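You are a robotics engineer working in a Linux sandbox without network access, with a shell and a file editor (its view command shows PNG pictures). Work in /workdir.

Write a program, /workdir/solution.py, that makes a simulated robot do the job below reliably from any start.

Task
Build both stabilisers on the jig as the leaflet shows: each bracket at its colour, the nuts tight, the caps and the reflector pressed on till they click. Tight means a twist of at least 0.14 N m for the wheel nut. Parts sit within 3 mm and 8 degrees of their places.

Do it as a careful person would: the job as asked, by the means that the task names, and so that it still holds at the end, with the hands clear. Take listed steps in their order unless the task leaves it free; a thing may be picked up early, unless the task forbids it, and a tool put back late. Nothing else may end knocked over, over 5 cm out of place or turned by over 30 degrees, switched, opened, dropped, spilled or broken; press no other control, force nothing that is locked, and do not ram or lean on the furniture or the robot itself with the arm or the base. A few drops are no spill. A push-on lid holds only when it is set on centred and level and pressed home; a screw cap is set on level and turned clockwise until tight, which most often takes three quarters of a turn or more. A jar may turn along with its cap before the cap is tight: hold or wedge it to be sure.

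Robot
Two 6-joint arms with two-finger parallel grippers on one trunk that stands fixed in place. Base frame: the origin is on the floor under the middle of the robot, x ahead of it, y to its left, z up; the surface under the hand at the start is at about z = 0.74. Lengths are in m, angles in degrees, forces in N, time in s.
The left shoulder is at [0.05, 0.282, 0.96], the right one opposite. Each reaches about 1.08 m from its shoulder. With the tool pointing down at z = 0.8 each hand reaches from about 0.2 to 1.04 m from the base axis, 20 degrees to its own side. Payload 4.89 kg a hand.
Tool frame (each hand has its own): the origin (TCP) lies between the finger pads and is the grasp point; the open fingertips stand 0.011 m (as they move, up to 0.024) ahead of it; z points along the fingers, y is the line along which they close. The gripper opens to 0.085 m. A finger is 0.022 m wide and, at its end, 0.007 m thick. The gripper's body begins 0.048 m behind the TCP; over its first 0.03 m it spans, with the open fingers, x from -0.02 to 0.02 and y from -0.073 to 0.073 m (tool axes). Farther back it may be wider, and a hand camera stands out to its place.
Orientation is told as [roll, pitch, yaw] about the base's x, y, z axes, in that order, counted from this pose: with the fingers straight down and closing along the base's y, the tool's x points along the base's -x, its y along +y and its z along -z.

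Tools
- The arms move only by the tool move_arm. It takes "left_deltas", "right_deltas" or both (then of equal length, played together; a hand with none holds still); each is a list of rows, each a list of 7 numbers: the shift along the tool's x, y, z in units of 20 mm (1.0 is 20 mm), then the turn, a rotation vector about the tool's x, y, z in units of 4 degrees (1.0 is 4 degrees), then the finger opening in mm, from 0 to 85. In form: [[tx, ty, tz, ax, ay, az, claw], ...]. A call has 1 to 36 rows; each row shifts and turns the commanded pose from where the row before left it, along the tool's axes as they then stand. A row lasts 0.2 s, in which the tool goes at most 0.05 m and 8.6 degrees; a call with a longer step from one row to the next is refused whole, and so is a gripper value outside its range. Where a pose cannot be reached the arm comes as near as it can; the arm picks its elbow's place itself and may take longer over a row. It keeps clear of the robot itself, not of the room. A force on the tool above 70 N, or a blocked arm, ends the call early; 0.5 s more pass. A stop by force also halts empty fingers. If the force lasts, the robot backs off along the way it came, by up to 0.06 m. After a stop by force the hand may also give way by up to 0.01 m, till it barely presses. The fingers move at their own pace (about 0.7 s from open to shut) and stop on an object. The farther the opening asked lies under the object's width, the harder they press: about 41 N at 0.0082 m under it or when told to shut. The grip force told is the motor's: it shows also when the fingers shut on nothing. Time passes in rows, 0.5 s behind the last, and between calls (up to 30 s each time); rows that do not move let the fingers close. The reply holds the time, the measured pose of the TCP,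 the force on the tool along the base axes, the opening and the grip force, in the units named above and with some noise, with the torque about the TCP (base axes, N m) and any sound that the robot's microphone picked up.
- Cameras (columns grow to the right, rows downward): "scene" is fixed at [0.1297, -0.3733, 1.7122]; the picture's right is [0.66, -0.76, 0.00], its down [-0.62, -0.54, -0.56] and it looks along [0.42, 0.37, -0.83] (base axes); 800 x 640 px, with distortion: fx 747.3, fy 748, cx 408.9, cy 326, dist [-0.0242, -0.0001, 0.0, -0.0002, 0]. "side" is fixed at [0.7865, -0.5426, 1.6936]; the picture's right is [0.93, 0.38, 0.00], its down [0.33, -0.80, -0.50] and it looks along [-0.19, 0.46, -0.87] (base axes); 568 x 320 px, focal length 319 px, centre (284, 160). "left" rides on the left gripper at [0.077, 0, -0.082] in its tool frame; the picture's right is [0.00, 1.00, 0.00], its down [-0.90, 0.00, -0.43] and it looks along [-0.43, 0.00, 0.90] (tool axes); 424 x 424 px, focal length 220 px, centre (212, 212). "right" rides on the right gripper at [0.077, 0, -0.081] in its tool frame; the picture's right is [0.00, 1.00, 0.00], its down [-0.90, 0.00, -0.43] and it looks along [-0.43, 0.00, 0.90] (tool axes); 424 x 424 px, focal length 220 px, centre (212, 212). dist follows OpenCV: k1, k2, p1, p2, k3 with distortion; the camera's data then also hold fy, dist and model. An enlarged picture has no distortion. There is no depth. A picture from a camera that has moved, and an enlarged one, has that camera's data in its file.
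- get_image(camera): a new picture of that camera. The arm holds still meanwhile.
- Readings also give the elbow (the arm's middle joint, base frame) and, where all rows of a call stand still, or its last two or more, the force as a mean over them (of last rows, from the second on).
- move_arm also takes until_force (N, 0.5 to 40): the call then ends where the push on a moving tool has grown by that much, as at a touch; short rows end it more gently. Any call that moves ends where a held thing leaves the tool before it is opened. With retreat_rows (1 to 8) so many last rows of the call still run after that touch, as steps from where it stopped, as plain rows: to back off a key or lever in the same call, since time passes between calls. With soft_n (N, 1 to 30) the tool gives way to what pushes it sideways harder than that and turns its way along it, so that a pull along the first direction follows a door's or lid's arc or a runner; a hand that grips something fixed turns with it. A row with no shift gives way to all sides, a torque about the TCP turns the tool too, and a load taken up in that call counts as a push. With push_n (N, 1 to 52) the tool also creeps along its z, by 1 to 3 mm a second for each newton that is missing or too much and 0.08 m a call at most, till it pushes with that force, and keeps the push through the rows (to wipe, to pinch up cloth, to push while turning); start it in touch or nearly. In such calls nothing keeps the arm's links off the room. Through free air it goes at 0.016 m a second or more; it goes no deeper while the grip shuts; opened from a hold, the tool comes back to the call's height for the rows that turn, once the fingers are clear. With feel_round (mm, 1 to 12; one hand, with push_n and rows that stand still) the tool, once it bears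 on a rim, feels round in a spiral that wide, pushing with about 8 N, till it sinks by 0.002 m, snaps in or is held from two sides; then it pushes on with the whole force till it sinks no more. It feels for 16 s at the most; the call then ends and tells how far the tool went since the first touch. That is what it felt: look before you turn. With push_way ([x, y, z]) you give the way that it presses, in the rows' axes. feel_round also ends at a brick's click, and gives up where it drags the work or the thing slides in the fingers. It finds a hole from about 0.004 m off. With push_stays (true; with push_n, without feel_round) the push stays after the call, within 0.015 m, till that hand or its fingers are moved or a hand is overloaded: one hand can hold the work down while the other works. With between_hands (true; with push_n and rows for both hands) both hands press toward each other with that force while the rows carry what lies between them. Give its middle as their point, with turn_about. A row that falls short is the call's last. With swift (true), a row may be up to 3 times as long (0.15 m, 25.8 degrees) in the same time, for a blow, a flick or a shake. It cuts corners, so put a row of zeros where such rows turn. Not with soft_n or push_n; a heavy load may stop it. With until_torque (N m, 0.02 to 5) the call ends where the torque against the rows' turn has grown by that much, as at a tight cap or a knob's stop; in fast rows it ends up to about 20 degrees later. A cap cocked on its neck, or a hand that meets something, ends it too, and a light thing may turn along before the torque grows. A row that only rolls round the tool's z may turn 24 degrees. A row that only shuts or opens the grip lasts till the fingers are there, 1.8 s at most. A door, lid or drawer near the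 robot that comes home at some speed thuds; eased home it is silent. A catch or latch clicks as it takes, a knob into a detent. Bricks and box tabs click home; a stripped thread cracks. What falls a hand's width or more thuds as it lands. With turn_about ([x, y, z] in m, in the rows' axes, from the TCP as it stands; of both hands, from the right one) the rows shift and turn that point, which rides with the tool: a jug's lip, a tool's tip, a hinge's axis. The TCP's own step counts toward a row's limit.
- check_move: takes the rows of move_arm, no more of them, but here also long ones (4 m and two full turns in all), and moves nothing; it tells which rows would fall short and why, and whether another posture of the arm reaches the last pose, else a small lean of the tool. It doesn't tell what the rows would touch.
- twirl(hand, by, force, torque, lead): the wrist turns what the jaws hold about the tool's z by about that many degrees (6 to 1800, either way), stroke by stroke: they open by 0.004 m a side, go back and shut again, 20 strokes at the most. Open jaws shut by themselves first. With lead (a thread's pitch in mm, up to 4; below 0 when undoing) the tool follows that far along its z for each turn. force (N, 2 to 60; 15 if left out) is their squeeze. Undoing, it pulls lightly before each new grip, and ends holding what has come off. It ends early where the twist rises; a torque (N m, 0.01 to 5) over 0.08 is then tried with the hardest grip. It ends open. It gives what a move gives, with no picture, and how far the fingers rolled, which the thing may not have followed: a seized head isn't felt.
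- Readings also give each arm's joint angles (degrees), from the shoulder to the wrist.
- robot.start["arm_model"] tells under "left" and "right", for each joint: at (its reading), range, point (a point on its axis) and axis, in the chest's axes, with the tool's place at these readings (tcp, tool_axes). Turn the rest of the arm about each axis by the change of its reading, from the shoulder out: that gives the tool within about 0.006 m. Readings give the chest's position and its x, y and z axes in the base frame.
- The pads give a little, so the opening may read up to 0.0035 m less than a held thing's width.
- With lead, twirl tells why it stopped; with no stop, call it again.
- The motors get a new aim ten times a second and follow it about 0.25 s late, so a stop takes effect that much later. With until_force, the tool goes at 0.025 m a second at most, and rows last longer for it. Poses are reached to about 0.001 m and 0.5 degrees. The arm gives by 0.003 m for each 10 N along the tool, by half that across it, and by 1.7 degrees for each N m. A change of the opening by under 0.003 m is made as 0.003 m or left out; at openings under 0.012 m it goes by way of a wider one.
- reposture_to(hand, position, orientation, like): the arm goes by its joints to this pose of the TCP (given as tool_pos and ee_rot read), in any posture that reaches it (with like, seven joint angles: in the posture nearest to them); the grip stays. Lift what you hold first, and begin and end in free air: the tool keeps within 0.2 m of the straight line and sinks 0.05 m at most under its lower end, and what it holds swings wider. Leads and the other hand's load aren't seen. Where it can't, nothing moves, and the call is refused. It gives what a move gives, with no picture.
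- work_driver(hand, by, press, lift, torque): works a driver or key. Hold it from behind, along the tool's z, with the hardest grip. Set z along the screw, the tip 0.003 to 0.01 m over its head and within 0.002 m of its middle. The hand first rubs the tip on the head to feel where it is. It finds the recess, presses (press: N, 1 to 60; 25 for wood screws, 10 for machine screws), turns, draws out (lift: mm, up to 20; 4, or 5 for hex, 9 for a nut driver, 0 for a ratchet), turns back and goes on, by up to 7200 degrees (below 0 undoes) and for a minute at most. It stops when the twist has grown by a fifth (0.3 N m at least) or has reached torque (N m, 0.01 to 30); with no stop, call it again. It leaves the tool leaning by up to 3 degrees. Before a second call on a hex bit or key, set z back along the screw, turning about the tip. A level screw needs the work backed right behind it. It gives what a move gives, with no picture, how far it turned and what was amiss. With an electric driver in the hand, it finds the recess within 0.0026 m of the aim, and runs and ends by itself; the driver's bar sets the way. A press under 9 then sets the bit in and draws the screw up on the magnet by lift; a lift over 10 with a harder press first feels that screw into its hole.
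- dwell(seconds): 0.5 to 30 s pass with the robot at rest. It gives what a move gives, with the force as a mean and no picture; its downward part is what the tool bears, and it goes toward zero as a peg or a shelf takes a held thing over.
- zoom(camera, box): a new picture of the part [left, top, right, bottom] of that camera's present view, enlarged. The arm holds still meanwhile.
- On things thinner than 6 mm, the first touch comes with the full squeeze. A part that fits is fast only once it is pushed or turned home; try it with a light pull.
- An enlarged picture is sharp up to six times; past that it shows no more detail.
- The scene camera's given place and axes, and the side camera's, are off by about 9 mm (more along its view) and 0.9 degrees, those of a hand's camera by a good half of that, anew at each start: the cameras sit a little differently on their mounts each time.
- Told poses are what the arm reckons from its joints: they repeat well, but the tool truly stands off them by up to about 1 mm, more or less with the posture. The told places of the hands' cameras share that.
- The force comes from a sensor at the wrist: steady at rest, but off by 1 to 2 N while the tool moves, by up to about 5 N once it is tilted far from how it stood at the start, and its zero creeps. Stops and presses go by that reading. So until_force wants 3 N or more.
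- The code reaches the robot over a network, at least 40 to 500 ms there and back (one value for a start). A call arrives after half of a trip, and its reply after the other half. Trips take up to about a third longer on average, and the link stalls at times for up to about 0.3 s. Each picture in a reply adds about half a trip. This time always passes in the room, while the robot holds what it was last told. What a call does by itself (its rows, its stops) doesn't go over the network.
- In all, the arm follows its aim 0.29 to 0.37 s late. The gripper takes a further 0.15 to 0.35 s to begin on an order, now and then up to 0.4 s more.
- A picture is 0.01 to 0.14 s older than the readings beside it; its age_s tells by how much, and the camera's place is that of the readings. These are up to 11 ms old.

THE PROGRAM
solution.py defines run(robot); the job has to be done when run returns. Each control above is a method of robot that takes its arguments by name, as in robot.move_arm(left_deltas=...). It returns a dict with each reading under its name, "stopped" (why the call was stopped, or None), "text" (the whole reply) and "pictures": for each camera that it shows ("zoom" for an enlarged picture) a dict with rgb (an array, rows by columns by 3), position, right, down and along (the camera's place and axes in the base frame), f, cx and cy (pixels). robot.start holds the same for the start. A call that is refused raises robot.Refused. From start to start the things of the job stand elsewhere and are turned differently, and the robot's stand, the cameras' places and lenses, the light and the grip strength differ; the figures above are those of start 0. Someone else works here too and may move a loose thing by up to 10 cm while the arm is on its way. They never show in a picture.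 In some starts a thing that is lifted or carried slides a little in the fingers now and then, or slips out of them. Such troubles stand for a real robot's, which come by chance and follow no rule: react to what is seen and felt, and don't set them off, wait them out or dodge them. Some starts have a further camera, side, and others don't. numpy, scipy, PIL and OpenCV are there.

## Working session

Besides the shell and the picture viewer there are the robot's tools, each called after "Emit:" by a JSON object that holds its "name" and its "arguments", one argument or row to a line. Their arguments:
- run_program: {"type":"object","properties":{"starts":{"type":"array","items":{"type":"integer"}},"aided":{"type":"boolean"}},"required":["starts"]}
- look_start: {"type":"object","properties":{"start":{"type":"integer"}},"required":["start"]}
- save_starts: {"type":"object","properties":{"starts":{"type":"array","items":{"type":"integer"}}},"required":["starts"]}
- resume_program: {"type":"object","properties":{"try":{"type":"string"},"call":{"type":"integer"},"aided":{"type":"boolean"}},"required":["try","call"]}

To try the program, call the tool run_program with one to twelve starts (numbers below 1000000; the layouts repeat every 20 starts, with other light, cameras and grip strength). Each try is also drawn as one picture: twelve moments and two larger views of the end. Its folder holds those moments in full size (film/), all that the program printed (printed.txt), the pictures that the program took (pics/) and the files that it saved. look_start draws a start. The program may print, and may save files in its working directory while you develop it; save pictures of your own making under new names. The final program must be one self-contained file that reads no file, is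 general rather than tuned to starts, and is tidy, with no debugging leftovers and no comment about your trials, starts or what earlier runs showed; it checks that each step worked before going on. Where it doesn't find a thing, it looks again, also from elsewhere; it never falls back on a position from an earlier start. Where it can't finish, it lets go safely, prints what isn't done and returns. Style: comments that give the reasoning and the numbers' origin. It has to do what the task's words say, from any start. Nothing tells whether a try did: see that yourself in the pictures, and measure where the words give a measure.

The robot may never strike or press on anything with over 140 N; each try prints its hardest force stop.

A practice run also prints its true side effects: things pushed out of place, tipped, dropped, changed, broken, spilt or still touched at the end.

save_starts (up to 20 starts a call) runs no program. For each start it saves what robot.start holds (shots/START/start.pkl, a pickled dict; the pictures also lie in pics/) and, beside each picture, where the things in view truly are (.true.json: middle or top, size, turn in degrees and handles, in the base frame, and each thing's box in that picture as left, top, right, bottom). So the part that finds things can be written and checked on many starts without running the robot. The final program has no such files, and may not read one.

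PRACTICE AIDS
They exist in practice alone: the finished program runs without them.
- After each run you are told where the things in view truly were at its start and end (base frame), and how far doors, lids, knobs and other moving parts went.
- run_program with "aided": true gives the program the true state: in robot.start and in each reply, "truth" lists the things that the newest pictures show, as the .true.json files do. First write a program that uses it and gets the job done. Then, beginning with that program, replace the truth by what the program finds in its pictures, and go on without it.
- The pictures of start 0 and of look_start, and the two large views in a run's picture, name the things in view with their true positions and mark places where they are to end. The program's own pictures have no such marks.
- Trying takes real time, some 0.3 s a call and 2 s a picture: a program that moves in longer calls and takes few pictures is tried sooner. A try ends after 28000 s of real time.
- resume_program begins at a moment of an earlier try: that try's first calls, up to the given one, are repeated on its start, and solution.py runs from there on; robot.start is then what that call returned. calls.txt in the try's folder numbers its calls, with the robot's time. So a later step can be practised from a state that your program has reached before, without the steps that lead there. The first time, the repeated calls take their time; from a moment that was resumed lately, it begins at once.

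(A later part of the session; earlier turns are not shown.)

```bash
cd /workdir; cat src/j_job.py
```

```text
# ------------------------------------------------------------------------------------ the job

# The leaflet's steps 2 to 11 (step 1 shows the jig), each first on the left side (1), then on the right,
# with the height over the table at which the part comes to rest.
Step = namedtuple("Step", "kind side height")
STEPS = [Step(kind.replace("bracket", f"{colour} bracket"), side, height)
         for kind, height in [("bolt", POCKET_FLOOR), ("bracket", BLOCK_TOP), ("spacer", 59), ("washer", 71), ("bush", 73),
                              ("wheel", 73), ("washer", 104), ("nut", 106), ("cap", 95)]
         for side, colour in [(1, "green"), (-1, "red")]] + [Step("reflector", -1, BLOCK_TOP + PLATE - STEP_DOWN)]
BOLT_TIP = POCKET_FLOOR + BOLT_LENGTH
TIGHT = 0.28  # N m: twice what the task asks, as the wrist reads twist to some 0.03 only
# Where to try a part that catches: along the tool's x, where the camera is least sure, and y, and a turn for the bolt's head.
PECKS = [(0, 0, 0), (1.2, 0, 0), (-1.2, 0, 0), (0, 0, 6), (0, 0, -6), (0, 1.2, 0), (0, -1.2, 0), (2.4, 0, 0), (-2.4, 0, 0)]


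def rise_for(step):
    """How far over its seat a part is clear of everything."""
    return {"bolt": 12, "reflector": 13}.get(step.kind, BOLT_TIP + 5 - step.height)


def mouth_for(step):
    """How far over its seat a part meets the close fit: pocket, hole, bush, boss, or else the bolt's tip."""
    return {"bolt": BLOCK_TOP - POCKET_FLOOR, "reflector": 7, "wheel": 31, "cap": 8}.get(step.kind, BOLT_TIP - step.height)


def slack_for(step):
    """How far over its seat a part may stop and yet be let go.

    A nut meets the thread 3 to 4 mm down the bolt.  A ring that binds half way, as the hand pulls it
    a little to one side, slides home once it is free, whereas pushing on would wedge it."""
    if step.kind in ("spacer", "washer", "bush"):
        return mouth_for(step) - 7
    return {"bolt": 2.5, "nut": 10.8, "reflector": 4.5, "wheel": 29}.get(step.kind, 4.0)


def drop_for(step):
    """How far over its seat a part may be let go where the fingers land on something first."""
    return min(slack_for(step), 6.0)


def centred_nut(in_hand, slack):
    """The wrist can only turn a nut that lies on the tool's axis."""
    return angle(in_hand[:3, 2], -Z) < 3 * slack and abs(in_hand[0, 3]) < slack


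class Job(Lookout):
    def to_do(self):
        return [step for i, step in enumerate(STEPS) if i // 2 >= len(self.bench.built[step.side])]

    def built(self, side, kind):
        return next(body for body in reversed(self.bench.built[side]) if kind in body.kind)

    def nominal_seat(self, step):
        return self.bench.jig.T @ flat_pose(REFLECTOR_X * (step.kind == "reflector"), step.side * STATION_Y, step.height)

    def seat(self, step):
        """Where a part belongs, going by the part that takes it."""
        T = self.nominal_seat(step)
        if step.kind == "bolt":
            return T
        if step.kind == "reflector":
            return self.built(step.side, "bracket").T @ flat_pose(REFLECTOR_X, 0, PLATE - STEP_DOWN)
        kind, top = {"cap": ("wheel", 30), "wheel": ("bush", 31)}.get(step.kind, ("bolt", BOLT_LENGTH))
        below = next(s.height for s in STEPS if s.kind == kind)
        return pose(apply(self.built(step.side, kind).T, top * Z) + (step.height - below - top) * Z, T[:3, :3])

    def measure_seat(self, arm, step, yaw):
        """Measure what takes the part, with the same arm and nearly the same posture as will set it on."""
        jig = self.bench.jig
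        if step.kind == "bolt":
            body, focus = jig, apply(jig.T, circle(30, BLOCK_TOP, (-8, step.side * STATION_Y))[:, :3])
        elif step.kind == "reflector":
            body = self.built(step.side, "bracket")
            focus = apply(body.T, circle(24, PLATE - STEP_DOWN, (REFLECTOR_X - 8, 0))[:, :3])
        elif step.kind == "cap":
            body = self.built(step.side, "wheel")
            focus = body.outline()
        else:
            body = self.built(step.side, "bush" if step.kind == "wheel" else "bolt")
            focus = body.outline()[body.outline()[:, 2] > TABLE + step.height]
        views = self.look_at(arm, body, focus, yaw, margin=8)
        if not self.measure(body, views, (1.5, 1.5, 1, 0.1, 0.1, 0.3) if body is jig else (1.5, 1.5, 1, 1, 1, 0.5), reach=2.5):
            if body is not jig:  # something may have knocked it: see to the topmost part
                top = self.bench.built[step.side][-1]
                if not self.measure(top, self.look_at(arm, top), (2, 2, 2, 3, 3, 3)):
                    raise self.bench.lose(top, "has come off its seat")
            raise Trouble(f"can't make out the {body.kind} under the next part")

    # Putting parts aside

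    def ranked(self, places, part, least_room):
        """Of some places for a part, those well on the table and with room around them, the handiest first."""
        (low, high), jig = self.bench.table, self.bench.jig
        wheels = [Body(step.kind, self.nominal_seat(step)) for step in STEPS if step.kind == "wheel"]
        gaps = [body.distance(places + height * Z) for body in self.bench.bodies(part) + wheels for height in (0, 40, 75)]
        room = np.min(gaps, axis=0) - part.shape.radius
        stretch = sum(ramp(apart(places, arm.shoulder), 780, 900) for arm in self.arms.values())
        cost = 7 * ramp(room, 70, -20) + 2 * stretch + 2 * ramp(abs(places[:, 1]), 230, CROSSING)
        cost += (apart(places, part.middle) + apart(places, jig.middle)) / 300
        fit = (room > least_room) & ((places[:, :2] > low + 60) & (places[:, :2] < high - 60)).all(axis=1)
        return places[fit][np.argsort(cost[fit])]

    def bare_spots(self, part):
        """Three places, well apart, at which a part could be set down."""
        grid = np.array([(x, y, 0) for x in range(-460, 200, 20) for y in range(-460, 461, 20)])
        spots = []
        for spot in self.ranked(grid + (*self.bench.jig.middle[:2], TABLE + 5), part, 20):
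            if len(spots) < 3 and all(apart(spot, other) > 70 for other in spots):
                spots.append(spot)
        return spots

    def plan_aside(self, part, arms):
        spots, others = self.bare_spots(part), self.bench.bodies(part)

        def wish(in_hand):
            return toppling(max(angle(in_hand[:3, 2], -Z) - 55, 0))

        def onward(arm, in_hand, width):
            rests = (plan_rest(arm, part.kind, in_hand, width, spot, others) for spot in spots)
            return next((rest[0] - wish(in_hand) for rest in rests if rest), None)

        return plan_pick(part, arms, others, self.failed, wish, onward)

    def set_down(self, arm):
        """Stand the held part on a bare spot.  It may tip as it is let go, so it is then looked for."""
        rests = (plan_rest(arm, arm.part.kind, arm.in_hand, arm.width, spot, self.bench.bodies()) for spot in self.bare_spots(arm.load(arm.T)[0]))
        rest = next((rest[1] for rest in rests if rest), None)
        if rest is None:
            raise Trouble(f"no room to set the {arm.part.kind} down")
        self.travel(arm, shifted(rest, 30 * Z))
        arm.feel([(-26 * Z, 4), (-8 * Z, 1.2), (-40 * Z, 2.5)], force=4)
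        self.let_go(arm, self.bench.lost)

    def in_the_way(self, step, part):
        """Another loose part that lies where this one goes, or that the fingers couldn't get at once it is there."""
        placed = Body(step.kind, self.nominal_seat(step)).outline()
        return next((other for other in self.bench.loose
                     if other is not part and apart(other.outline()[:, None], placed).min() < 16), None)

    def put_aside(self, part):
        """Take a part to a bare spot, or else first its nearest loose neighbour."""
        neighbours = sorted(self.bench.loose, key=lambda other: other.distance(part.outline()).min() - 99 * (other is part))
        for other in neighbours[:3]:
            plan = self.plan_aside(other, dict.fromkeys(self.arms.values(), 0.0))
            if plan and other.distance(part.outline()).min() < 60:
                self.take(other, plan, self.plan_aside)
                self.lift(plan.arm)
                return self.set_down(plan.arm)
        self.drag(part)

    def plan_drag(self, part):
        top = vec(*part.middle[:2], part.outline()[:, 2].max() + 3)
        places = top + [length * way(direction) for length in (15, 30, 50, 75, 100) for direction in range(0, 360, 30)]
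        return plan_drag(part, self.arms.values(), self.bench.bodies(part), self.ranked(places, part, -np.inf) - top)

    def drag(self, part):
        """Draw a part that no grip fits around into the open, under the shut fingertips."""
        plan = self.plan_drag(part)
        trouble = self.bench.lose(part, "can't be got at")
        if not plan:
            raise trouble
        arm, (entry, over, start, end, *way_out) = plan
        self.call_on(arm)
        arm.grip(0)
        self.travel(arm, entry)
        if not arm.move(over, 5, until_force=8) and arm.feel([(-13 * Z, 1.2)], force=4):
            arm.feel([(-1.5 * Z, 1.5), (end[:3, 3] - start[:3, 3], 5)], force=15)  # the arm gives: 1.5 mm make 5 N
        moved = (arm.T[:3, 3] - start[:3, 3]) * (1, 1, 0)
        part.T = shifted(part.T, moved)
        arm.play([T for A, B in ((arm.aim, shifted(over, moved)), (shifted(over, moved), shifted(entry, moved))) for T in arm.between(A, B, 5)], until_force=15)

    # Mounting

    def plan_mount(self, step, part, arms, ignoring=()):
        seat, others = self.seat(step), self.bench.bodies(part, *ignoring)

        def wish(in_hand):
            lean = angle(in_hand[:3, 2], -Z)
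            allowed = centred_nut(in_hand, 1) if step.kind == "nut" else lean < (65 if step.kind == "washer" else 35)
            return lean / 12 if allowed else None

        def onward(arm, in_hand, width):
            placed = plan_place(arm, part.kind, in_hand, width, seat, rise_for(step), others, drop_for(step) - 2.2)
            return placed and placed[0]

        return plan_pick(part, arms, others, self.failed, wish, onward)

    def take(self, part, plan, planner):
        """Look closely at a part, plan again with what that shows, and grip it."""
        self.call_on(plan.arm)
        views = self.look_at(plan.arm, part, yaw=heading(plan.hold.T[:3, 1]) - 90)
        if not self.measure(part, views, (3, 3, 2, 4, 4, 6), reach=4.0):
            raise self.bench.lose(part, "is no longer where it was")
        if part.shape.radius < 35 and angle(part.axis, Z) < 4:  # a small part stands more level than pictures can tell
            part.T = turned(part.T, aligning(part.axis, Z), part.middle)
        part.T = shifted(part.T, max(TABLE - apply(part.T, part.shape.skin)[:, 2].min(), 0) * Z)  # it can't lie in the table
        plan = planner(part, {plan.arm: 0.0})
        if not plan:
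            raise Trouble(f"no way to take the {part.kind} as it lies")
        self.grasp(part, plan)

    def sits(self, part, step, slack=2.5):
        """Whether a part is on its seat, or up to `slack` over it."""
        off = inv(self.seat(step)) @ (turned_over(part) if part.kind in REVERSIBLE and part.axis[2] < 0 else part).T
        askew = abs(heading(off[:3, 0])) if "bracket" in part.kind else 0
        return apart(off[:3, 3], 0 * Z) < 2.5 and -2.5 < off[2, 3] < slack and max(angle(off[:3, 2], Z), 2 * askew) < 7

    def advance(self, step):
        """Mount the handiest part for a step, or else do what has to come first."""
        arms, seat = {arm: 0.0 if arm.side == step.side else 0.6 for arm in self.arms.values()}, self.seat(step)[:3, 3]
        parts = sorted((p for p in self.bench.loose if p.kind == step.kind), key=lambda p: apart(p.middle, seat))
        if not parts:
            self.survey()
            raise Trouble(f"a {step.kind} was missing")
        if step.kind != "nut" and self.sits(parts[0], step):  # it has slid home by itself
            self.bench.loose.remove(parts[0])
            self.bench.built[step.side].append(parts[0])
            self.call_on(self.arms[step.side])
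            self.arms[step.side].heard = ""
            return self.finish(self.arms[step.side], step, parts[0])
        plans = [(plan.cost - step.side * part.middle[1] / 200, part, plan) for part in parts for plan in [self.plan_mount(step, part, arms)] if plan]
        _, part, plan = min(plans, key=lambda option: option[0], default=(0, parts[0], None))
        blocker = self.in_the_way(step, part)
        if not plan and not blocker:
            # Either a neighbour crowds the fingers, or the part has to be stood up or brought within reach.
            crowded = self.plan_mount(step, part, arms, ignoring=self.bench.loose)
            rest = [other for other in self.bench.loose if other is not part]
            blocker = min(rest, key=lambda other: other.distance(np.vstack([part.outline(), seat])).min()) if crowded else part
        if blocker:
            return self.put_aside(blocker)
        arm, threaded = plan.arm, step.kind == "nut" and self.sits(part, step, slack_for(step))
        self.call_on(arm)
        seated = self.tool_at_seat(step, arm, inv(plan.hold.T) @ plan.part.T, plan.hold.width, part)
        self.measure_seat(arm, step, heading(seated[:3, 1]) - 90)
        self.take(part, plan, functools.partial(self.plan_mount, step))
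        if not threaded:
            self.lift(arm)
            self.put_on(arm, step)
        if step.kind == "nut":
            self.screw_on(arm)
        seat = self.seat(step)
        part = self.let_go(arm, self.bench.built[step.side])
        part.T = pose(seat[:3, 3], aligning(part.axis, Z) @ part.T[:3, :3])
        self.finish(arm, step, part)

    def tool_at_seat(self, step, arm, in_hand, width, *but):
        placed = plan_place(arm, step.kind, in_hand, width, self.seat(step), rise_for(step), self.bench.bodies(*but), drop_for(step))
        if not placed or step.kind == "nut" and not centred_nut(in_hand, 2):
            raise Trouble(f"the {step.kind} sits too askew in the fingers")
        return placed[1]

    def lower(self, arm, step, seated):
        """Lower the held part by feel from just over its seat's mouth.  Returns how far over the seat it stopped."""
        mouth = mouth_for(step)
        if not arm.move(shifted(seated, (mouth + 3) * Z), 3, until_force=5):
            arm.settle(shifted(seated, (mouth + 3) * Z))
            arm.feel([(-7 * Z, 1.2), (-max(mouth - 7, 0) * Z, 4), (-5.5 * Z, 1)])
        return arm.T[2, 3] - seated[2, 3]

    def put_on(self, arm, step):
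        """Bring the held part over its seat and set it on, trying a little to each side if it catches."""
        def aim():
            # One picture fixes a wide part, but leaves the depth of a slim one open once it has slid.
            if arm.part.shape.radius < 50 and step.kind != "washer" and change(arm.part.at(arm.gripped), arm.part.at(arm.in_hand)) > 3.5:
                raise Trouble(f"the {step.kind} has slid in the fingers")
            return self.tool_at_seat(step, arm, arm.in_hand, arm.width)

        for _ in range(2):
            for _ in range(3):
                self.travel(arm, arm.drawn_in(shifted(aim(), (rise_for(step) + 7) * Z)))
                if self.measure_in_hand(arm) < 1.5:
                    break
            seated = aim()
            arm.move(shifted(seated, rise_for(step) * Z), 4)
            arm.heard = ""
            for x, y, turn in (peck for peck in PECKS if step.kind == "bolt" or not peck[2]):
                tried = turned(seated, rot(Z, turn), self.seat(step)[:3, 3])
                short = self.lower(arm, step, shifted(tried, rot(Z, heading(seated[:3, 1]) - 90) @ (x, y, 0)))
                if short < slack_for(step):
                    return
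                if abs(short - mouth_for(step)) > 4:  # it caught elsewhere
                    break
                arm.feel([((mouth_for(step) + 3.5 - short) * Z, 2)], force=15)
            arm.feel([((seated[2, 3] + rise_for(step) + 5 - arm.T[2, 3]) * Z, 5)], force=15)
        raise Trouble(f"the {step.kind} won't go on")

    def screw_on(self, arm):
        """Run the nut down the M10 thread: six turns, of which a call makes about three."""
        for _ in range(5):
            arm.twirl(by=1440, force=15, lead=1.5, torque=TIGHT)
            if arm.reply["stopped"]:
                break
        if "twist" not in (arm.reply["stopped"] or ""):
            self.let_go(arm, self.bench.lost)
            raise Trouble("the nut didn't come tight")

    def press_home(self, arm, part):
        """Press with the shut fingertips till it clicks.  Fingers that still gripped it might pull it off again."""
        top = apply(part.T, part.shape.skin[:, 2].max() * Z)
        yaws = [heading(arm.T[:3, 1]) - 90 + turn for turn in (0, 30, -30, 60, -60, 90, -90)]
        poses = [tool_pose(top + fingertip(0) * Z, yaw, rot(way(arm.bearing(top) + 90), -lean) @ -Z) for lean in (0, 6, 12) for yaw in yaws]
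        for T in poses:
            if arm.reaches(T) and crowding(hand_points(arm, T, 0), Z, self.bench.bodies(part)) is not None:
                self.travel(arm, arm.drawn_in(shifted(T, 30 * Z)))
                arm.grip(0)
                arm.move(shifted(T, 12 * Z), 10)
                if arm.feel([(-7 * Z, 3), (-9 * Z, 1.2)]):
                    for force in (20, 32, 42, 51):  # push fits take up to 45 N
                        if not arm.clicked():
                            arm.play([arm.aim] * 8, push_n=force, push_way=[*map(float, -arm.aim[2, :3])])
                arm.move(shifted(T, 20 * Z), 8)
                break
        if not arm.clicked():
            raise self.bench.lose(part, "didn't click")

    def finish(self, arm, step, part):
        if step.kind in ("cap", "reflector"):
            self.press_home(arm, part)
        views = self.look_at(arm, part, yaw=heading(arm.T[:3, 1]) - 90)
        if not (self.measure(part, views, (1.5, 1.5, 2, 2, 2, 3)) and self.sits(part, step)):
            raise self.bench.lose(part, "isn't on its seat")

    def next_move(self):
        holder = next((arm for arm in self.arms.values() if arm.part), None)
        if holder and holder.dropped():
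            self.let_go(holder, self.bench.lost)
        elif holder:
            self.set_down(holder)
        elif not self.bench.jig:
            self.survey()
        elif self.bench.lost:
            self.find_again()
        else:
            self.advance(self.to_do()[0])

    def work(self):
        """Make move after move, until all is built or too many in a row have brought nothing."""
        fewest, idle = len(STEPS), 0
        while self.to_do() and idle < 30:
            try:
                self.next_move()
            except Trouble as trouble:
                print(f"Setback: {trouble}.")
            fewest, idle = min(fewest, len(self.to_do())), 0 if len(self.to_do()) < fewest else idle + 1

    def withdraw(self):
        for arm in sorted(self.arms.values(), key=lambda arm: -arm.T[0, 3]):
            try:
                if arm.part:
                    self.set_down(arm)
                self.park(arm)
            except Trouble as trouble:
                print(f"The {arm.name} hand stays where it is: {trouble}.")


def run(robot):
    job = Job(robot)
    job.work()
    job.withdraw()
    left = [f"{'left' if step.side > 0 else 'right'} {step.kind}" for step in job.to_do()]
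    print(f"Not done: {', '.join(left)}." if left else "Both stabilisers are built.")
```

```bash
cd /workdir; cat src/i_look.py src/h_hands.py
```

```text
# ------------------------------------------------------------------------------------ looking for things

# What there is to find, in the order of the search: each find explains what it hides of the later ones.
STOCK = {"jig": 1, "wheel": 2, "leaflet": 2, "board": 2, "green bracket": 1, "red bracket": 1, "stand": 2, "cap": 2,
         "reflector": 1, "bush": 2, "bolt": 2, "washer": 4, "nut": 2, "spacer": 2}
LOOKOUT = TABLE + 310  # the fingers then pass 35 mm over a leaflet
# Rows of panoramas as x and the tool's forward lean, with the distances to the arm's side.  The first
# sweep covers all within easy reach; the others look from in between and from further out.
SWEEPS = [([(720, 15), (490, 0)], (500, 300, 100)), ([(780, 25), (610, 0), (390, -5)], (600, 400, 200, 0)),
          ([(680, -12), (520, 25)], (450, 250, 50))]


class Lookout(Hands):
    def sweep(self, rows, columns):
        views = []
        for side, arm in self.arms.items():
            self.call_on(arm)
            for number, (x, lean) in enumerate(rows):
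                for y in columns[::-1 if number % 2 else 1]:
                    T = arm.drawn_in(tool_pose((x, side * y, LOOKOUT), 0, rot(Y, -lean) @ -Z))
                    if arm.reaches(T) and self.gap(arm, T, 25) >= 25:
                        self.travel(arm, T, claw=85)
                        views.append(arm.panorama())
        return views

    def get_ready(self):
        """Calibrate both cameras on a first sweep, and return its pictures."""
        arms = list(self.arms.values())
        for arm in arms:
            arm.move(shifted(arm.aim, max(LOOKOUT - arm.aim[2, 3], 0) * Z), claw=85)
        pads = [arm.find_pads() for arm in arms]
        views = self.sweep(*SWEEPS[0])
        for arm in arms:
            arm.wood = commonest_tint([view for view in views if view.arm is arm])
        calibrate(arms, pads, views)
        return views

    def take_stock(self, views):
        """Put all that the pictures show on the bench.  Returns the kinds that are short."""
        bench, short = self.bench, []
        settled = [bench.jig, *bench.built[1], *bench.built[-1]] if bench.built[1] else []
        search = Search(views, (150, -1000), (1400, 1000), settled)
        bench.table = search.table()
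        search.confine(*bench.table)
        for kind, count in STOCK.items():
            count -= sum(body.kind == kind for body in settled)
            if count and len(search.find(kind, count)) < count and kind not in ("stand", "board"):
                short.append(kind)
        found = [body for body in search.known if body not in settled]
        bench.jig = next((body for body in search.known if body.kind == "jig"), None)
        bench.fixed = [body for body in found if body.kind in FIXTURES and body is not bench.jig]
        bench.loose, bench.lost = [body for body in found if body.kind not in FIXTURES], []
        wall = Body("wall", pose((bench.table[1][0], 0, TABLE)), Shape([Box((0, 100), (-1500, 1500), (0, 1500))]))
        bench.clutter = [wall, *search.clutter()]
        return short

    def survey(self):
        """Find everything, looking again from elsewhere while something is missing."""
        views = []
        for rows, columns in SWEEPS:
            views += self.get_ready() if self.arms[1].wood is None else self.sweep(rows, columns)
            if not self.take_stock(views):
                return

    def find_again(self):
        """Look for a lost part around where it was last, and failing that everywhere."""
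        part = self.bench.lost[-1]
        centre, views = vec(*part.middle[:2], TABLE + 20), []
        arm = min(self.arms.values(), key=lambda arm: apart(arm.shoulder, centre) + 100 * (apart(arm.T[:3, 3], centre) > 200))
        self.call_on(arm)
        area = centre + circle(135, 0)[:, :3]  # someone may have moved it by 100 mm
        for direction in (60, 120, 180, 240, 300):
            place = centre + 110 * way(direction) + (LOOKOUT - centre[2]) * Z
            T = arm.drawn_in(tool_pose(place, 0, unit(centre - place)))
            if arm.reaches(T) and self.gap(arm, T, 25) >= 25:
                self.travel(arm, T, claw=85)
                views.append(arm.picture(area))
        found = views and Search(views, area.min(axis=0), area.max(axis=0), self.bench.around(part, 400)).find(part.kind, 1)
        if found:
            self.bench.lost.pop()
            self.bench.loose += found
        else:
            self.survey()

# ------------------------------------------------------------------------------------ moving about and handling

class Bench:
    """What stands where."""

    def __init__(self):
        self.table, self.jig, self.fixed, self.clutter = None, None, [], []
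        self.loose, self.lost, self.built = [], [], {1: [], -1: []}

    def bodies(self, *but):
        everything = [self.jig, *self.fixed, *self.clutter, *self.loose, *self.built[1], *self.built[-1]]
        return [body for body in everything if body and body not in but]

    def around(self, body, reach=150):
        """The things near one whose shapes are known."""
        return [b for b in self.bodies(body, *self.clutter)
                if np.linalg.norm(b.middle - body.middle) < b.shape.radius + body.shape.radius + reach]

    def lose(self, part, why):
        """The Trouble to raise when a part has to be looked for again."""
        for group in (self.loose, *self.built.values()):
            group[:] = [body for body in group if body is not part]
        self.lost.append(part)
        return Trouble(f"the {part.kind} {why}")


SURE = 0.35  # agreement of edges from which a fit counts as the thing; bare wood gives about 0.1


def change(a, b):
    """How far two poses of a body differ: mm, with three degrees counting as one."""
    return np.linalg.norm(a.middle - b.middle) + np.linalg.norm(rotvec(a.T[:3, :3].T @ b.T[:3, :3])) / 3


class Hands:
    """The two arms over the bench.  One works while the other waits near its shoulder."""

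    def __init__(self, robot):
        self.robot, self.bench, self.failed = robot, Bench(), []
        self.arms = {1: Arm(robot, "left"), -1: Arm(robot, "right")}

    def gap(self, arm, T, enough):
        points = np.vstack([hand_points(arm, T, arm.claw)[::-3], arm.links(T), *map(body_points, arm.load(T))])
        return clearance(points, self.bench.bodies(), enough)

    def travel(self, arm, T, claw=None):
        """Go to a pose in free air by the first route that is clear: straight, or ever higher and nearer."""
        need = min(12.0, self.gap(arm, arm.aim, 14) - 1, self.gap(arm, T, 14) - 1)
        routes = []
        for height, back in ((0, 0), (80, 0), (115, 0), (150, 0), (190, 0), (230, 0), (230, 120), (300, 200)):
            stops = [shifted(P, max(TABLE + height - P[2, 3], 0) * Z) for P in (arm.aim, T)]
            stops = [arm.aim, *(arm.drawn_in(shifted(P, back * way(heading(arm.shoulder - P[:3, 3])))) for P in stops), T]
            legs = [(A, B) for A, B in zip(stops, stops[1:]) if not np.allclose(A, B)] if height else [(arm.aim, T)]
            least = need
            for P in (P for A, B in legs for P in arm.between(A, B, 14)):
                least = min(least, self.gap(arm, P, need) if arm.posture(P)[0] > -3 else -99)
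                if least < min(need, 0) - 5:
                    break
            routes.append((least, legs))
            if least >= need:
                break
        least, legs = max(routes, key=lambda route: route[0])
        if least < min(need, 0) - 2:
            raise Trouble("no clear way for the arm")
        # The arm lags a third of a second; a row of rest at each corner keeps it from cutting across.
        if arm.play([P for A, B in legs for P in (*arm.between(A, B), B)][:-1], claw):
            raise Trouble(f"the arm was stopped: {arm.reply['stopped']}")
        if np.linalg.norm(arm.T[:3, 3] - T[:3, 3]) > 12 or angle(arm.T[:3, 2], T[:3, 2]) > 4:
            arm.barred.append(arm.joints(T)[0])
            raise Trouble("the arm fell short of its goal")

    def park(self, arm):
        home = tool_pose(arm.shoulder + vec(300, 330 * arm.side, 90))
        if np.linalg.norm(arm.T[:3, 3] - home[:3, 3]) > 20:
            self.travel(arm, home)

    def call_on(self, arm):
        self.park(self.arms[-arm.side])

    def viewpoints(self, arm, body, focus, yaw):
        """Two tool poses from which the camera sees most of a body near the focus points, from well apart."""
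        centre, screens, options = focus.mean(axis=0), self.bench.around(body), []
        size = np.linalg.norm(focus - centre, axis=1).max()
        for turn, x, y in itertools.product((0, 50, -50, 100, -100), (0, 70), (-55, 55)):
            for height in (85, 125, 185):
                R = tool_pose(centre, yaw + turn)[:3, :3]
                T = arm.drawn_in(pose(centre - R @ (x, y, height + 0.7 * size), R))
                if arm.reaches(T) and self.gap(arm, T, 15) >= 15:
                    view = arm.preview(T)
                    points = apply(body.T, visible_edges(body, view, screens)[:, :3])
                    shown = np.sum(np.linalg.norm(points - centre, axis=1) < size + 5)
                    options.append((shown * np.sqrt(view.scale(centre)) * (1 - abs(turn) / 500), T, view.eye - centre))
                    break
        if len(options) < 2:
            raise Trouble(f"no view of the {body.kind}")
        pair = max(itertools.combinations(options, 2), key=lambda p: p[0][0] * p[1][0] * min(angle(p[0][2], p[1][2]), 28))
        return sorted((T for _, T, _ in pair), key=lambda T: len(arm.between(arm.aim, T)))

    def look_at(self, arm, body, focus=None, yaw=None, margin=10.0):
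        """Two close pictures of a body, or of some points on it."""
        focus = body.outline() if focus is None else focus
        yaw = arm.bearing(focus[0]) if yaw is None else yaw
        views = []
        for T in self.viewpoints(arm, body, focus, yaw):
            self.travel(arm, T)
            views.append(arm.picture(focus, margin))
        return views

    def measure(self, body, views, spread, reach=3.0):
        """Fit a body to pictures, more widely if need be, and keep the new pose if they bear it out."""
        guesses = [body.at(body.T @ flat_pose(0, 0, 0, turn)) for turn in HEX_TURNS.get(body.kind, [0]) if not turn or spread[5] > 1]
        best, screens = Body(body.kind, body.T), self.bench.around(body)
        for wider, guess in itertools.product((1, 2.5), guesses):
            if wider == 1 or best.score < 0.55:
                fit = refine(guess, views, wider * vec(*spread), screens, wider * reach)
                best = fit if fit.score > best.score + 0.02 * wider ** 2 else best
        if body.kind == "bolt":  # the pocket allows 4 degrees, and a fit of the whole bolt is led by its shank
            head = refine(Body("bolt head", best.T), views, (1, 1, 0.5, 0, 0, 10), screens, 1.5, best.T[:3, :3])
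            best.T = pose(best.T[:3, 3], head.T[:3, :3])
        body.T, body.score = best.T if best.score >= SURE else body.T, best.score
        return best.score >= SURE

    def measure_in_hand(self, arm):
        """See how the held part sits, and return by how much that has changed.

        One picture says little of depth, so a part is taken to sit still, or else to have slid or swung
        a little between the pads, and only then to be anywhere."""
        def picture(margin):
            view = arm.picture(arm.load(arm.T)[0].outline(), margin)
            view.screens = [arm.fingers(arm.T)]
            return [view]

        views, held, axes = picture(8), arm.load(arm.T)[0], arm.T[:3, :3]
        best = refine(held, views, (0.8, 1, 0.5, 0.5, 1, 0.5), reach=2.0, axes=axes)
        if change(held, best) > 1.0:
            slid = refine(best, views, (0.8, 0.7, 2.5, 1, 5, 3), reach=2.0, axes=axes, prior=held.T)
            best = slid if slid.score > best.score - 0.03 else best
        if best.score < max(0.45, 0.8 * arm.part.score):
            views, pivot = picture(10 + 0.5 * held.shape.radius), apply(arm.T, (fingertip(arm.width) - 8) * Z)
            guesses = [held.at(shifted(turned(held.T, rot(axes[:, 1], swing), pivot), axes @ (x, 0, z)))
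                       for swing in range(-60, 61, 6) for x in (0, -3, 3, -6, 6) for z in (0, -3, 3, 6, 10)]
            for guess in sorted(guesses, key=lambda body: -agreement(body, views, slack=1.2))[:10]:
                fit = refine(guess, views, (2, 0.7, 2.5, 8 if held.kind == "washer" else 1.5, 6, 5), reach=3.0, axes=axes)
                best = fit if fit.score > best.score + 0.04 else best
        if best.score < SURE:
            raise Trouble(f"can't make out the {held.kind} in the fingers")
        arm.in_hand, arm.part.score = inv(arm.T) @ best.T, best.score
        return change(held, best)

    def grasp(self, part, plan):
        arm, hold, above = plan.arm, plan.hold, hover(part, plan.hold)
        self.failed.append(hold.T)
        self.travel(arm, above, claw=plan.opening)
        # A last look, as someone may have moved the part meanwhile.
        view = arm.picture(part.outline(), 8)
        again = refine(part, [view], (1.5, 1.5, 0.3, 0.5, 0.5, 1), self.bench.around(part))
        hidden = len(visible_edges(part, view, self.bench.around(part))) < 25
        if not hidden and (again.score < 0.5 * part.score or np.linalg.norm(again.middle - part.middle) > 3):
            raise self.bench.lose(part, "is no longer where it was")
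        # A washer that lies flat offers so little rim that the fingertips have to slide on what it lies on.
        flat = part.kind == "washer" and touches(hand_points(arm, shifted(hold.T, -2 * Z), hold.width), self.bench.bodies(part))
        legs = [(hold.T[:3, 3] - above[:3, 3] + 4 * hold.up, 5), (-(8 if flat else 4) * hold.up, 1.3)]
        if arm.feel(legs) and (arm.T[:3, 3] - hold.T[:3, 3]) @ hold.up > 2.5:
            arm.move(above, 10)
            raise self.bench.lose(part, "or something beside it was in the fingers' way")
        if flat:  # close gently, or it shoots out
            arm.grip(hold.width + 2)
            arm.grip(hold.width - 1)
        # 5 mm under the width presses with some 25 N, 9 mm with the full 41 N.
        arm.grip(hold.width - (5 if flat or part.kind == "reflector" else 9))
        if not -3.5 < arm.opening - hold.width < 2.5:
            arm.grip(plan.opening)
            arm.move(above, 10)
            raise self.bench.lose(part, "didn't come between the fingers")
        self.bench.loose.remove(part)
        arm.part, arm.in_hand, arm.width = plan.part.at(plan.part.T), inv(arm.T) @ plan.part.T, hold.width
        arm.in_hand[1, 3] = (inv(hold.T) @ plan.part.T)[1, 3]  # the fingers have centred it
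        arm.gripped = arm.in_hand

    def lift(self, arm):
        if arm.feel([(10 * Z, 3), (25 * Z, 5)], force=15):
            part = self.let_go(arm, self.bench.lost)
            raise Trouble(f"the {part.kind} is caught")
        self.failed.pop()
        self.measure_in_hand(arm)

    def let_go(self, arm, group):
        """Open the fingers and draw them off upwards.  The part joins a list of the bench."""
        body, arm.part = arm.load(arm.T)[0], None
        group.append(body)
        arm.grip(arm.width + RELEASE)
        tips, up = apply(arm.T, fingertip(arm.width) * Z), way_up(arm.T)
        near = np.vstack([b.outline() for b in (body, *self.bench.around(body))])
        rise = near[apart(near, tips) < 30, 2].max(initial=tips[2]) - tips[2]
        arm.feel([(up * np.clip(rise + 8, 15, 75), 5)], force=12)
        return body
```

```bash
cd /workdir; cat src/g_plan.py
```

```text
# ------------------------------------------------------------------------------------ keeping clear, and ways to hold a part

@functools.lru_cache(None)
def gripper_points(opening):
    """Rows of x, y, z on the gripper and the gap to keep there: wider where the samples are coarser."""
    steps_and_gaps = [(2.5, 0)] * 2 + [(4, 0)] * 2 + [(7, 2)] * 6 + [(12, 7)] * 5
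    return np.vstack([np.insert(solid.skin_points(step), 3, gap, axis=1)
                      for solid, (step, gap) in zip(gripper_shape(opening).solids, steps_and_gaps)])


def hand_points(arm, T, opening):
    points = gripper_points(round(opening))
    return np.vstack([np.column_stack([apply(T, points[:, :3]), points[:, 3]]), arm.links(T)])


def body_points(body):
    return np.insert(apply(body.T, body.shape.skin), 3, 0, axis=1)


def clearance(points, bodies, enough, floor=-np.inf):
    """The least gap between points and bodies or the table, exact from `floor` up to `enough`."""
    least = (points[:, 2] - points[:, 3]).min() - TABLE
    for body in bodies:
        if least < floor:
            break
        near = points[np.linalg.norm(points[:, :3] - body.middle, axis=1) < body.shape.radius + enough + points[:, 3]]
        if len(near):
            local = apply(inv(body.T), near[:, :3])
            keep = (np.abs(local - body.shape.middle) < body.shape.extent / 2 + enough + near[:, 3:]).all(axis=1)
            if keep.any():
                least = min(least, *((s.distance(local[keep]) - near[keep, 3]).min() for s in body.shape.solids))
    return min(least, enough)


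def touches(points, bodies):
    return clearance(points, bodies, 0.3, floor=0.3) < 0.3


def crowding(points, up, bodies):
    """Cost of bringing points down along `up` to where they are, or None if they would touch.

    They may end just over what is under them, as the way down is guarded by force."""
    if touches(points, bodies):
        return None
    least = 3.0
    for rise in (3, 9, 20, 40):
        least = min(least, clearance(points + vec(*(rise * up), 0), bodies, 3.0))
        if least < 0.5:
            return None
    return 0.5 * (3 - least) ** 2


# A place to pinch a part: the width there, points that the pads may touch, the point to aim at, the
# ways in which the fingers may close, and how far the fingertips pass that point, best first.
Pinch = namedtuple("Pinch", "width contact point closings depths")
# A tool pose for a pinch, with the way back up from it.
Hold = namedtuple("Hold", "cost T width up")


def round_pinch(width, z0, z1, z, depths, step=15):
    return Pinch(width, np.linspace(z0 * Z, z1 * Z, 25), z * Z, [way(a) for a in range(30, 390, step)], depths)


def end_pinch(length, radius, depths):
    """For a ring that has rolled to where its sides can't be got at."""
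    return Pinch(length, circle(radius, length / 2, count=24)[:, :3], length / 2 * Z, [Z, -Z], depths)


def bracket_pinches():
    ends = apply(SLOPE, [(0, 0, -2), (56, 0, -2)])
    points, normal = [ends[0] + share * (ends[1] - ends[0]) for share in (0.52, 0.4, 0.7)], SLOPE[:3, 2]
    on_its_side = Pinch(PLATE, points[0] + np.linspace(-13 * Y, 13 * Y, 25), points[0], [normal, -normal], (8, 4))
    return [Pinch(26, np.linspace(*ends, 25), point, [Y, -Y], (13, 9, 6)) for point in points] + [on_its_side]


PINCHES = {
    "bolt": [round_pinch(9.8, 8, 68, z, (10, 4.5, 3)) for z in (52, 25)],
    "spacer": [round_pinch(20, 0, 12, 6, (8.5, 4.5, 3, 1)), end_pinch(12, 8, (8, 3, 0))],
    "washer": [round_pinch(28, 0, 2, 1, (4.5, 3.5))],
    "bush": [round_pinch(15, 0, 31, 19, (6.3, 4, 0, -4)), end_pinch(31, 6.4, (6.3, 2, 0))],
    "wheel": [round_pinch(32, 22, 30, 26, (3.4, 2.4))],
    "nut": [round_pinch(17, 0, 10, 5, (3.5, 2), step=60), end_pinch(10, 7, (7, 3, 0))],
    "cap": [round_pinch(39, 0, 21, 12, (8, 5, 2))],
    "reflector": [round_pinch(32, 0, 5, 2.5, (7.5, 6, 4.5, 3))],
    "green bracket": bracket_pinches(),
    "red bracket": bracket_pinches(),
}
# The turns about its axis that leave a part as it was; any turn does for those not listed.
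SYMMETRY = {"bolt": range(0, 360, 60), "green bracket": [0], "red bracket": [0]}


def scoops(washer):
    """Holds for a washer that lies flat.  It is thinner than the bevel at the pads' ends, so the hand leans
    far over and takes it with their sharp sides, their lowest corner a little past its middle."""
    for yaw, (pitch, past, cost) in itertools.product(range(0, 360, 15), ((62, 2.8, 2), (50, 2.4, 5))):
        T = washer.T @ flat_pose(0, 0, 0.6, yaw) @ pose(-past * X, rot(Y, pitch) @ DOWN) @ pose((PAD_HALF, 0, -fingertip(28)))
        yield Hold(cost, T, 28, Z)


def holds(part):
    """All ways to pinch a part from above, with a cost that grows as the grip gets shallower."""
    if part.kind == "washer" and angle(part.axis, Z) < 20:
        yield from scoops(part)
    for rank, pinch in enumerate(PINCHES[part.kind]):
        centre, contact = apply(part.T, pinch.point), apply(part.T, pinch.contact)
        length = np.linalg.norm(contact - contact[0], axis=1).max()
        for y in np.array(pinch.closings) @ part.T[:3, :3].T:
            if abs(y[2]) > 0.55:
                continue
            down = unit(y[2] * y - Z)
            side = np.cross(y, down)
            square = np.degrees(np.arctan2(-part.axis @ side, -part.axis @ down))  # the pitch along the part's axis
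            pitches = [p for p in (0, 10, -10, 20, -20, 30, -30, 45, -45, 60) if abs(p - square) > 4]
            for pitch in pitches + ([square] if abs(square) < 50 else []):
                R, p = rot(y, pitch) @ np.column_stack([side, y, down]), np.radians(pitch)
                # A leaning pad gets deeper with its lower corner than with the middle of its end.
                for corner in (0, 0.45, 0.85) if abs(pitch) > 5 else (0, 0.5, -0.5):
                    across = corner * PAD_HALF * np.cos(p) * (1 if pitch >= 0 else -1)
                    for shallow, depth in enumerate(pinch.depths):
                        tip = centre + across * side + (depth - PAD_HALF * abs(np.sin(p))) * down
                        on_pad = (contact - tip) @ R
                        touching = length * np.mean((np.abs(on_pad[:, 0]) < PAD_HALF - 0.5) & (on_pad[:, 2] < -PAD_BEVEL))
                        if touching > min(3.5, 0.6 * length):
                            cost = 0.5 * rank + 0.4 * shallow + abs(corner) + 3 * max(0, 1 - touching / min(length, 12))
                            cost += (pitch / 45) ** 2 + 4 * y[2] ** 2
                            yield Hold(cost, pose(tip - fingertip(pinch.width) * R[:, 2], R), pinch.width, -down)


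REVERSIBLE = ("spacer", "washer", "bush", "nut")  # alike at both ends


def hover(part, hold):
    """The pose from which the fingers go down on a part, their tips 15 mm over it."""
    tips = apply(hold.T, fingertip(hold.width) * Z)
    near = part.outline()[apart(part.outline(), tips) < 45]
    return shifted(hold.T, hold.up * (max(near[:, 2].max() - tips[2], 5) + 15))


Plan = namedtuple("Plan", "cost arm part hold opening")


def plan_pick(part, arms, others, failed, wish, onward):
    """The cheapest way to take a part, or None.  Tool poses like those that have failed cost more.

    wish(in_hand) is a quick cost of the part's pose in the tool frame, onward(arm, in_hand, width) a
    slow one for what comes after the pick; either may be None for impossible."""
    others = sorted((b for b in others if b.distance(part.middle) < 450), key=lambda b: b.distance(part.middle))
    options, best, later = [], None, {}
    for variant in [part, turned_over(part)] if part.kind in REVERSIBLE else [part]:
        for hold in holds(variant):
            wished = wish(inv(hold.T) @ variant.T)
            if wished is not None:
                alike = sum(apart(T[:3, 3], hold.T[:3, 3]) < 15 and abs(T[:3, 1] @ hold.T[:3, 1]) > 0.8 for T in failed)
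                options.append((hold.cost + wished + 1.5 * alike, variant, hold))
    for cost, variant, hold in sorted(options, key=lambda option: option[0]):
        for arm, arm_cost in arms.items():
            total = cost + arm_cost + arm.strain(hold.T)
            if best and total >= best.cost or not (arm.reaches(hold.T) and arm.reaches(hover(variant, hold), 0)):
                continue
            in_hand = inv(hold.T) @ variant.T
            # Holds that differ only by a turn about a round part's axis end alike.
            key = arm.name, *np.round(in_hand[:3, 2:] if part.kind not in SYMMETRY else in_hand, 1).ravel()
            if later.get(key, 0) is None or touches(hand_points(arm, hold.T, hold.width), others):
                continue
            for play, play_cost in ((10, 0), (5, 1)):
                opening = hold.width + play
                crowd = crowding(hand_points(arm, hold.T, opening), hold.up, others)
                if crowd is None or touches(hand_points(arm, hold.T, opening), [part]):
                    continue
                if key not in later:
                    later[key] = onward(arm, in_hand, hold.width)
                if later[key] is not None:
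                    plan = Plan(total + later[key] + crowd + play_cost, arm, variant, hold, opening)
                    best = plan if not best or plan.cost < best.cost else best
                if later[key] is None or crowd < 1:
                    break
        if best and cost > best.cost:
            break
    return best


def way_up(T):
    """Upwards, as nearly as the plane of the pads allows."""
    return unit(Z - T[2, 1] * T[:3, 1])


RELEASE = 6.0  # the fingers open this much to let go


def plan_place(arm, kind, in_hand, width, seat, rise, others, drop):
    """Cost and tool pose for lowering a held part by `rise` onto a seat, or None.

    Where the fingers land on something first, the part may be let go by `drop` over its seat."""
    poses = [seat @ flat_pose(0, 0, 0, turn) @ inv(in_hand) for turn in SYMMETRY.get(kind, range(0, 360, 15))]
    best = None
    for cost, T in sorted(((arm.strain(T), T) for T in poses), key=lambda option: option[0]):
        if best and cost >= best[0]:
            break
        if abs(T[2, 1]) < 0.6 and arm.reaches(T) and arm.reaches(shifted(T, rise * Z), 0):
            crowd = crowding(np.vstack([hand_points(arm, shifted(T, drop * Z), width + play) for play in (0, RELEASE)]), Z, others)
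            if crowd is not None and (not best or cost + crowd < best[0]):
                best = cost + crowd, T
    return best


def toppling(lean):
    """Cost of letting a part go at a lean.  The bolt, which falls over most easily, does so from 19 degrees."""
    return lean / 8 + 4 * ramp(lean, 10, 16)


def plan_rest(arm, kind, in_hand, width, spot, others):
    """Cost and tool pose for setting a held part down at a spot, as nearly upright as the hand can lean; or None."""
    options, shape = [], SHAPES[kind]
    posture = rot(Y, 19) if "bracket" in kind else np.eye(3)  # off its stand a bracket rests on heel and nose
    for yaw in range(0, 360, 30):
        R = rot(Z, yaw) @ posture @ in_hand[:3, :3].T
        lean, back = angle(R[:, 2], -Z), rotvec(aligning(R[:, 2], -Z))
        for left in sorted({max(lean - allowed, 0) for allowed in (55, 45, 37, 28, 15, 0)}):
            part = Body(kind, pose(R=rot(unit(back), left) @ R) @ in_hand, shape)
            lowest = apply(part.T, shape.skin)[:, 2].min()
            T = shifted(part.T, vec(*(spot - part.middle)[:2], TABLE - lowest)) @ inv(in_hand)
            drop = max(TABLE + 0.5 - apply(T, gripper_points(round(width))[:, :3])[:, 2].min(), 0)  # the fingers may land first
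            if drop < 25:
                options.append((toppling(left) + drop / 3 + arm.strain(T), shifted(T, drop * Z)))
    for cost, T in sorted(options, key=lambda option: option[0]):
        if arm.reaches(T) and arm.reaches(shifted(T, 30 * Z), 0):
            if crowding(hand_points(arm, T, width + RELEASE), Z, others) is not None:
                return cost, T
    return None


def plan_drag(part, arms, others, shifts):
    """An arm, and the poses through which its shut fingertips reach in, come down on a part, draw it along
    by the first of some shifts that is open, and back out; or None."""
    points = body_points(part) + (0, 0, 1, 0)
    top, snug = vec(*part.middle[:2], points[:, 2].max()), min(clearance(points, others, 0), 0) - 0.5

    def clear(arm, path):
        poses = (T for A, B in zip(path, path[1:]) for T in arm.between(A, B, 8))
        return all(arm.reaches(T) and not touches(hand_points(arm, T, 0), others) for T in poses)

    def way_out(T):
        return [T, shifted(T, 8 * Z), shifted(T, 8 * Z - 70 * T[:3, 2])]

    starts = []
    for pitch, yaw, arm in itertools.product((0, 30, 50, 62), range(0, 360, 30), arms):
        T = pose(top, rot(Z, yaw) @ rot(Y, pitch) @ DOWN) @ pose((PAD_HALF if pitch else 0, 0, -fingertip(0)))
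        if clear(arm, [T, *way_out(T)]):
            starts.append((pitch / 30 + arm.strain(T), arm, T))
    for shift in shifts if starts else ():
        if all(clearance(points + (*step, 0), others, 0) > snug for step in np.linspace(0 * shift, shift, 10)):
            for _, arm, T in sorted(starts, key=lambda start: start[0]):
                if clear(arm, [T, *way_out(shifted(T, shift))]):
                    return arm, way_out(T)[::-1] + way_out(shifted(T, shift))
    return None
```

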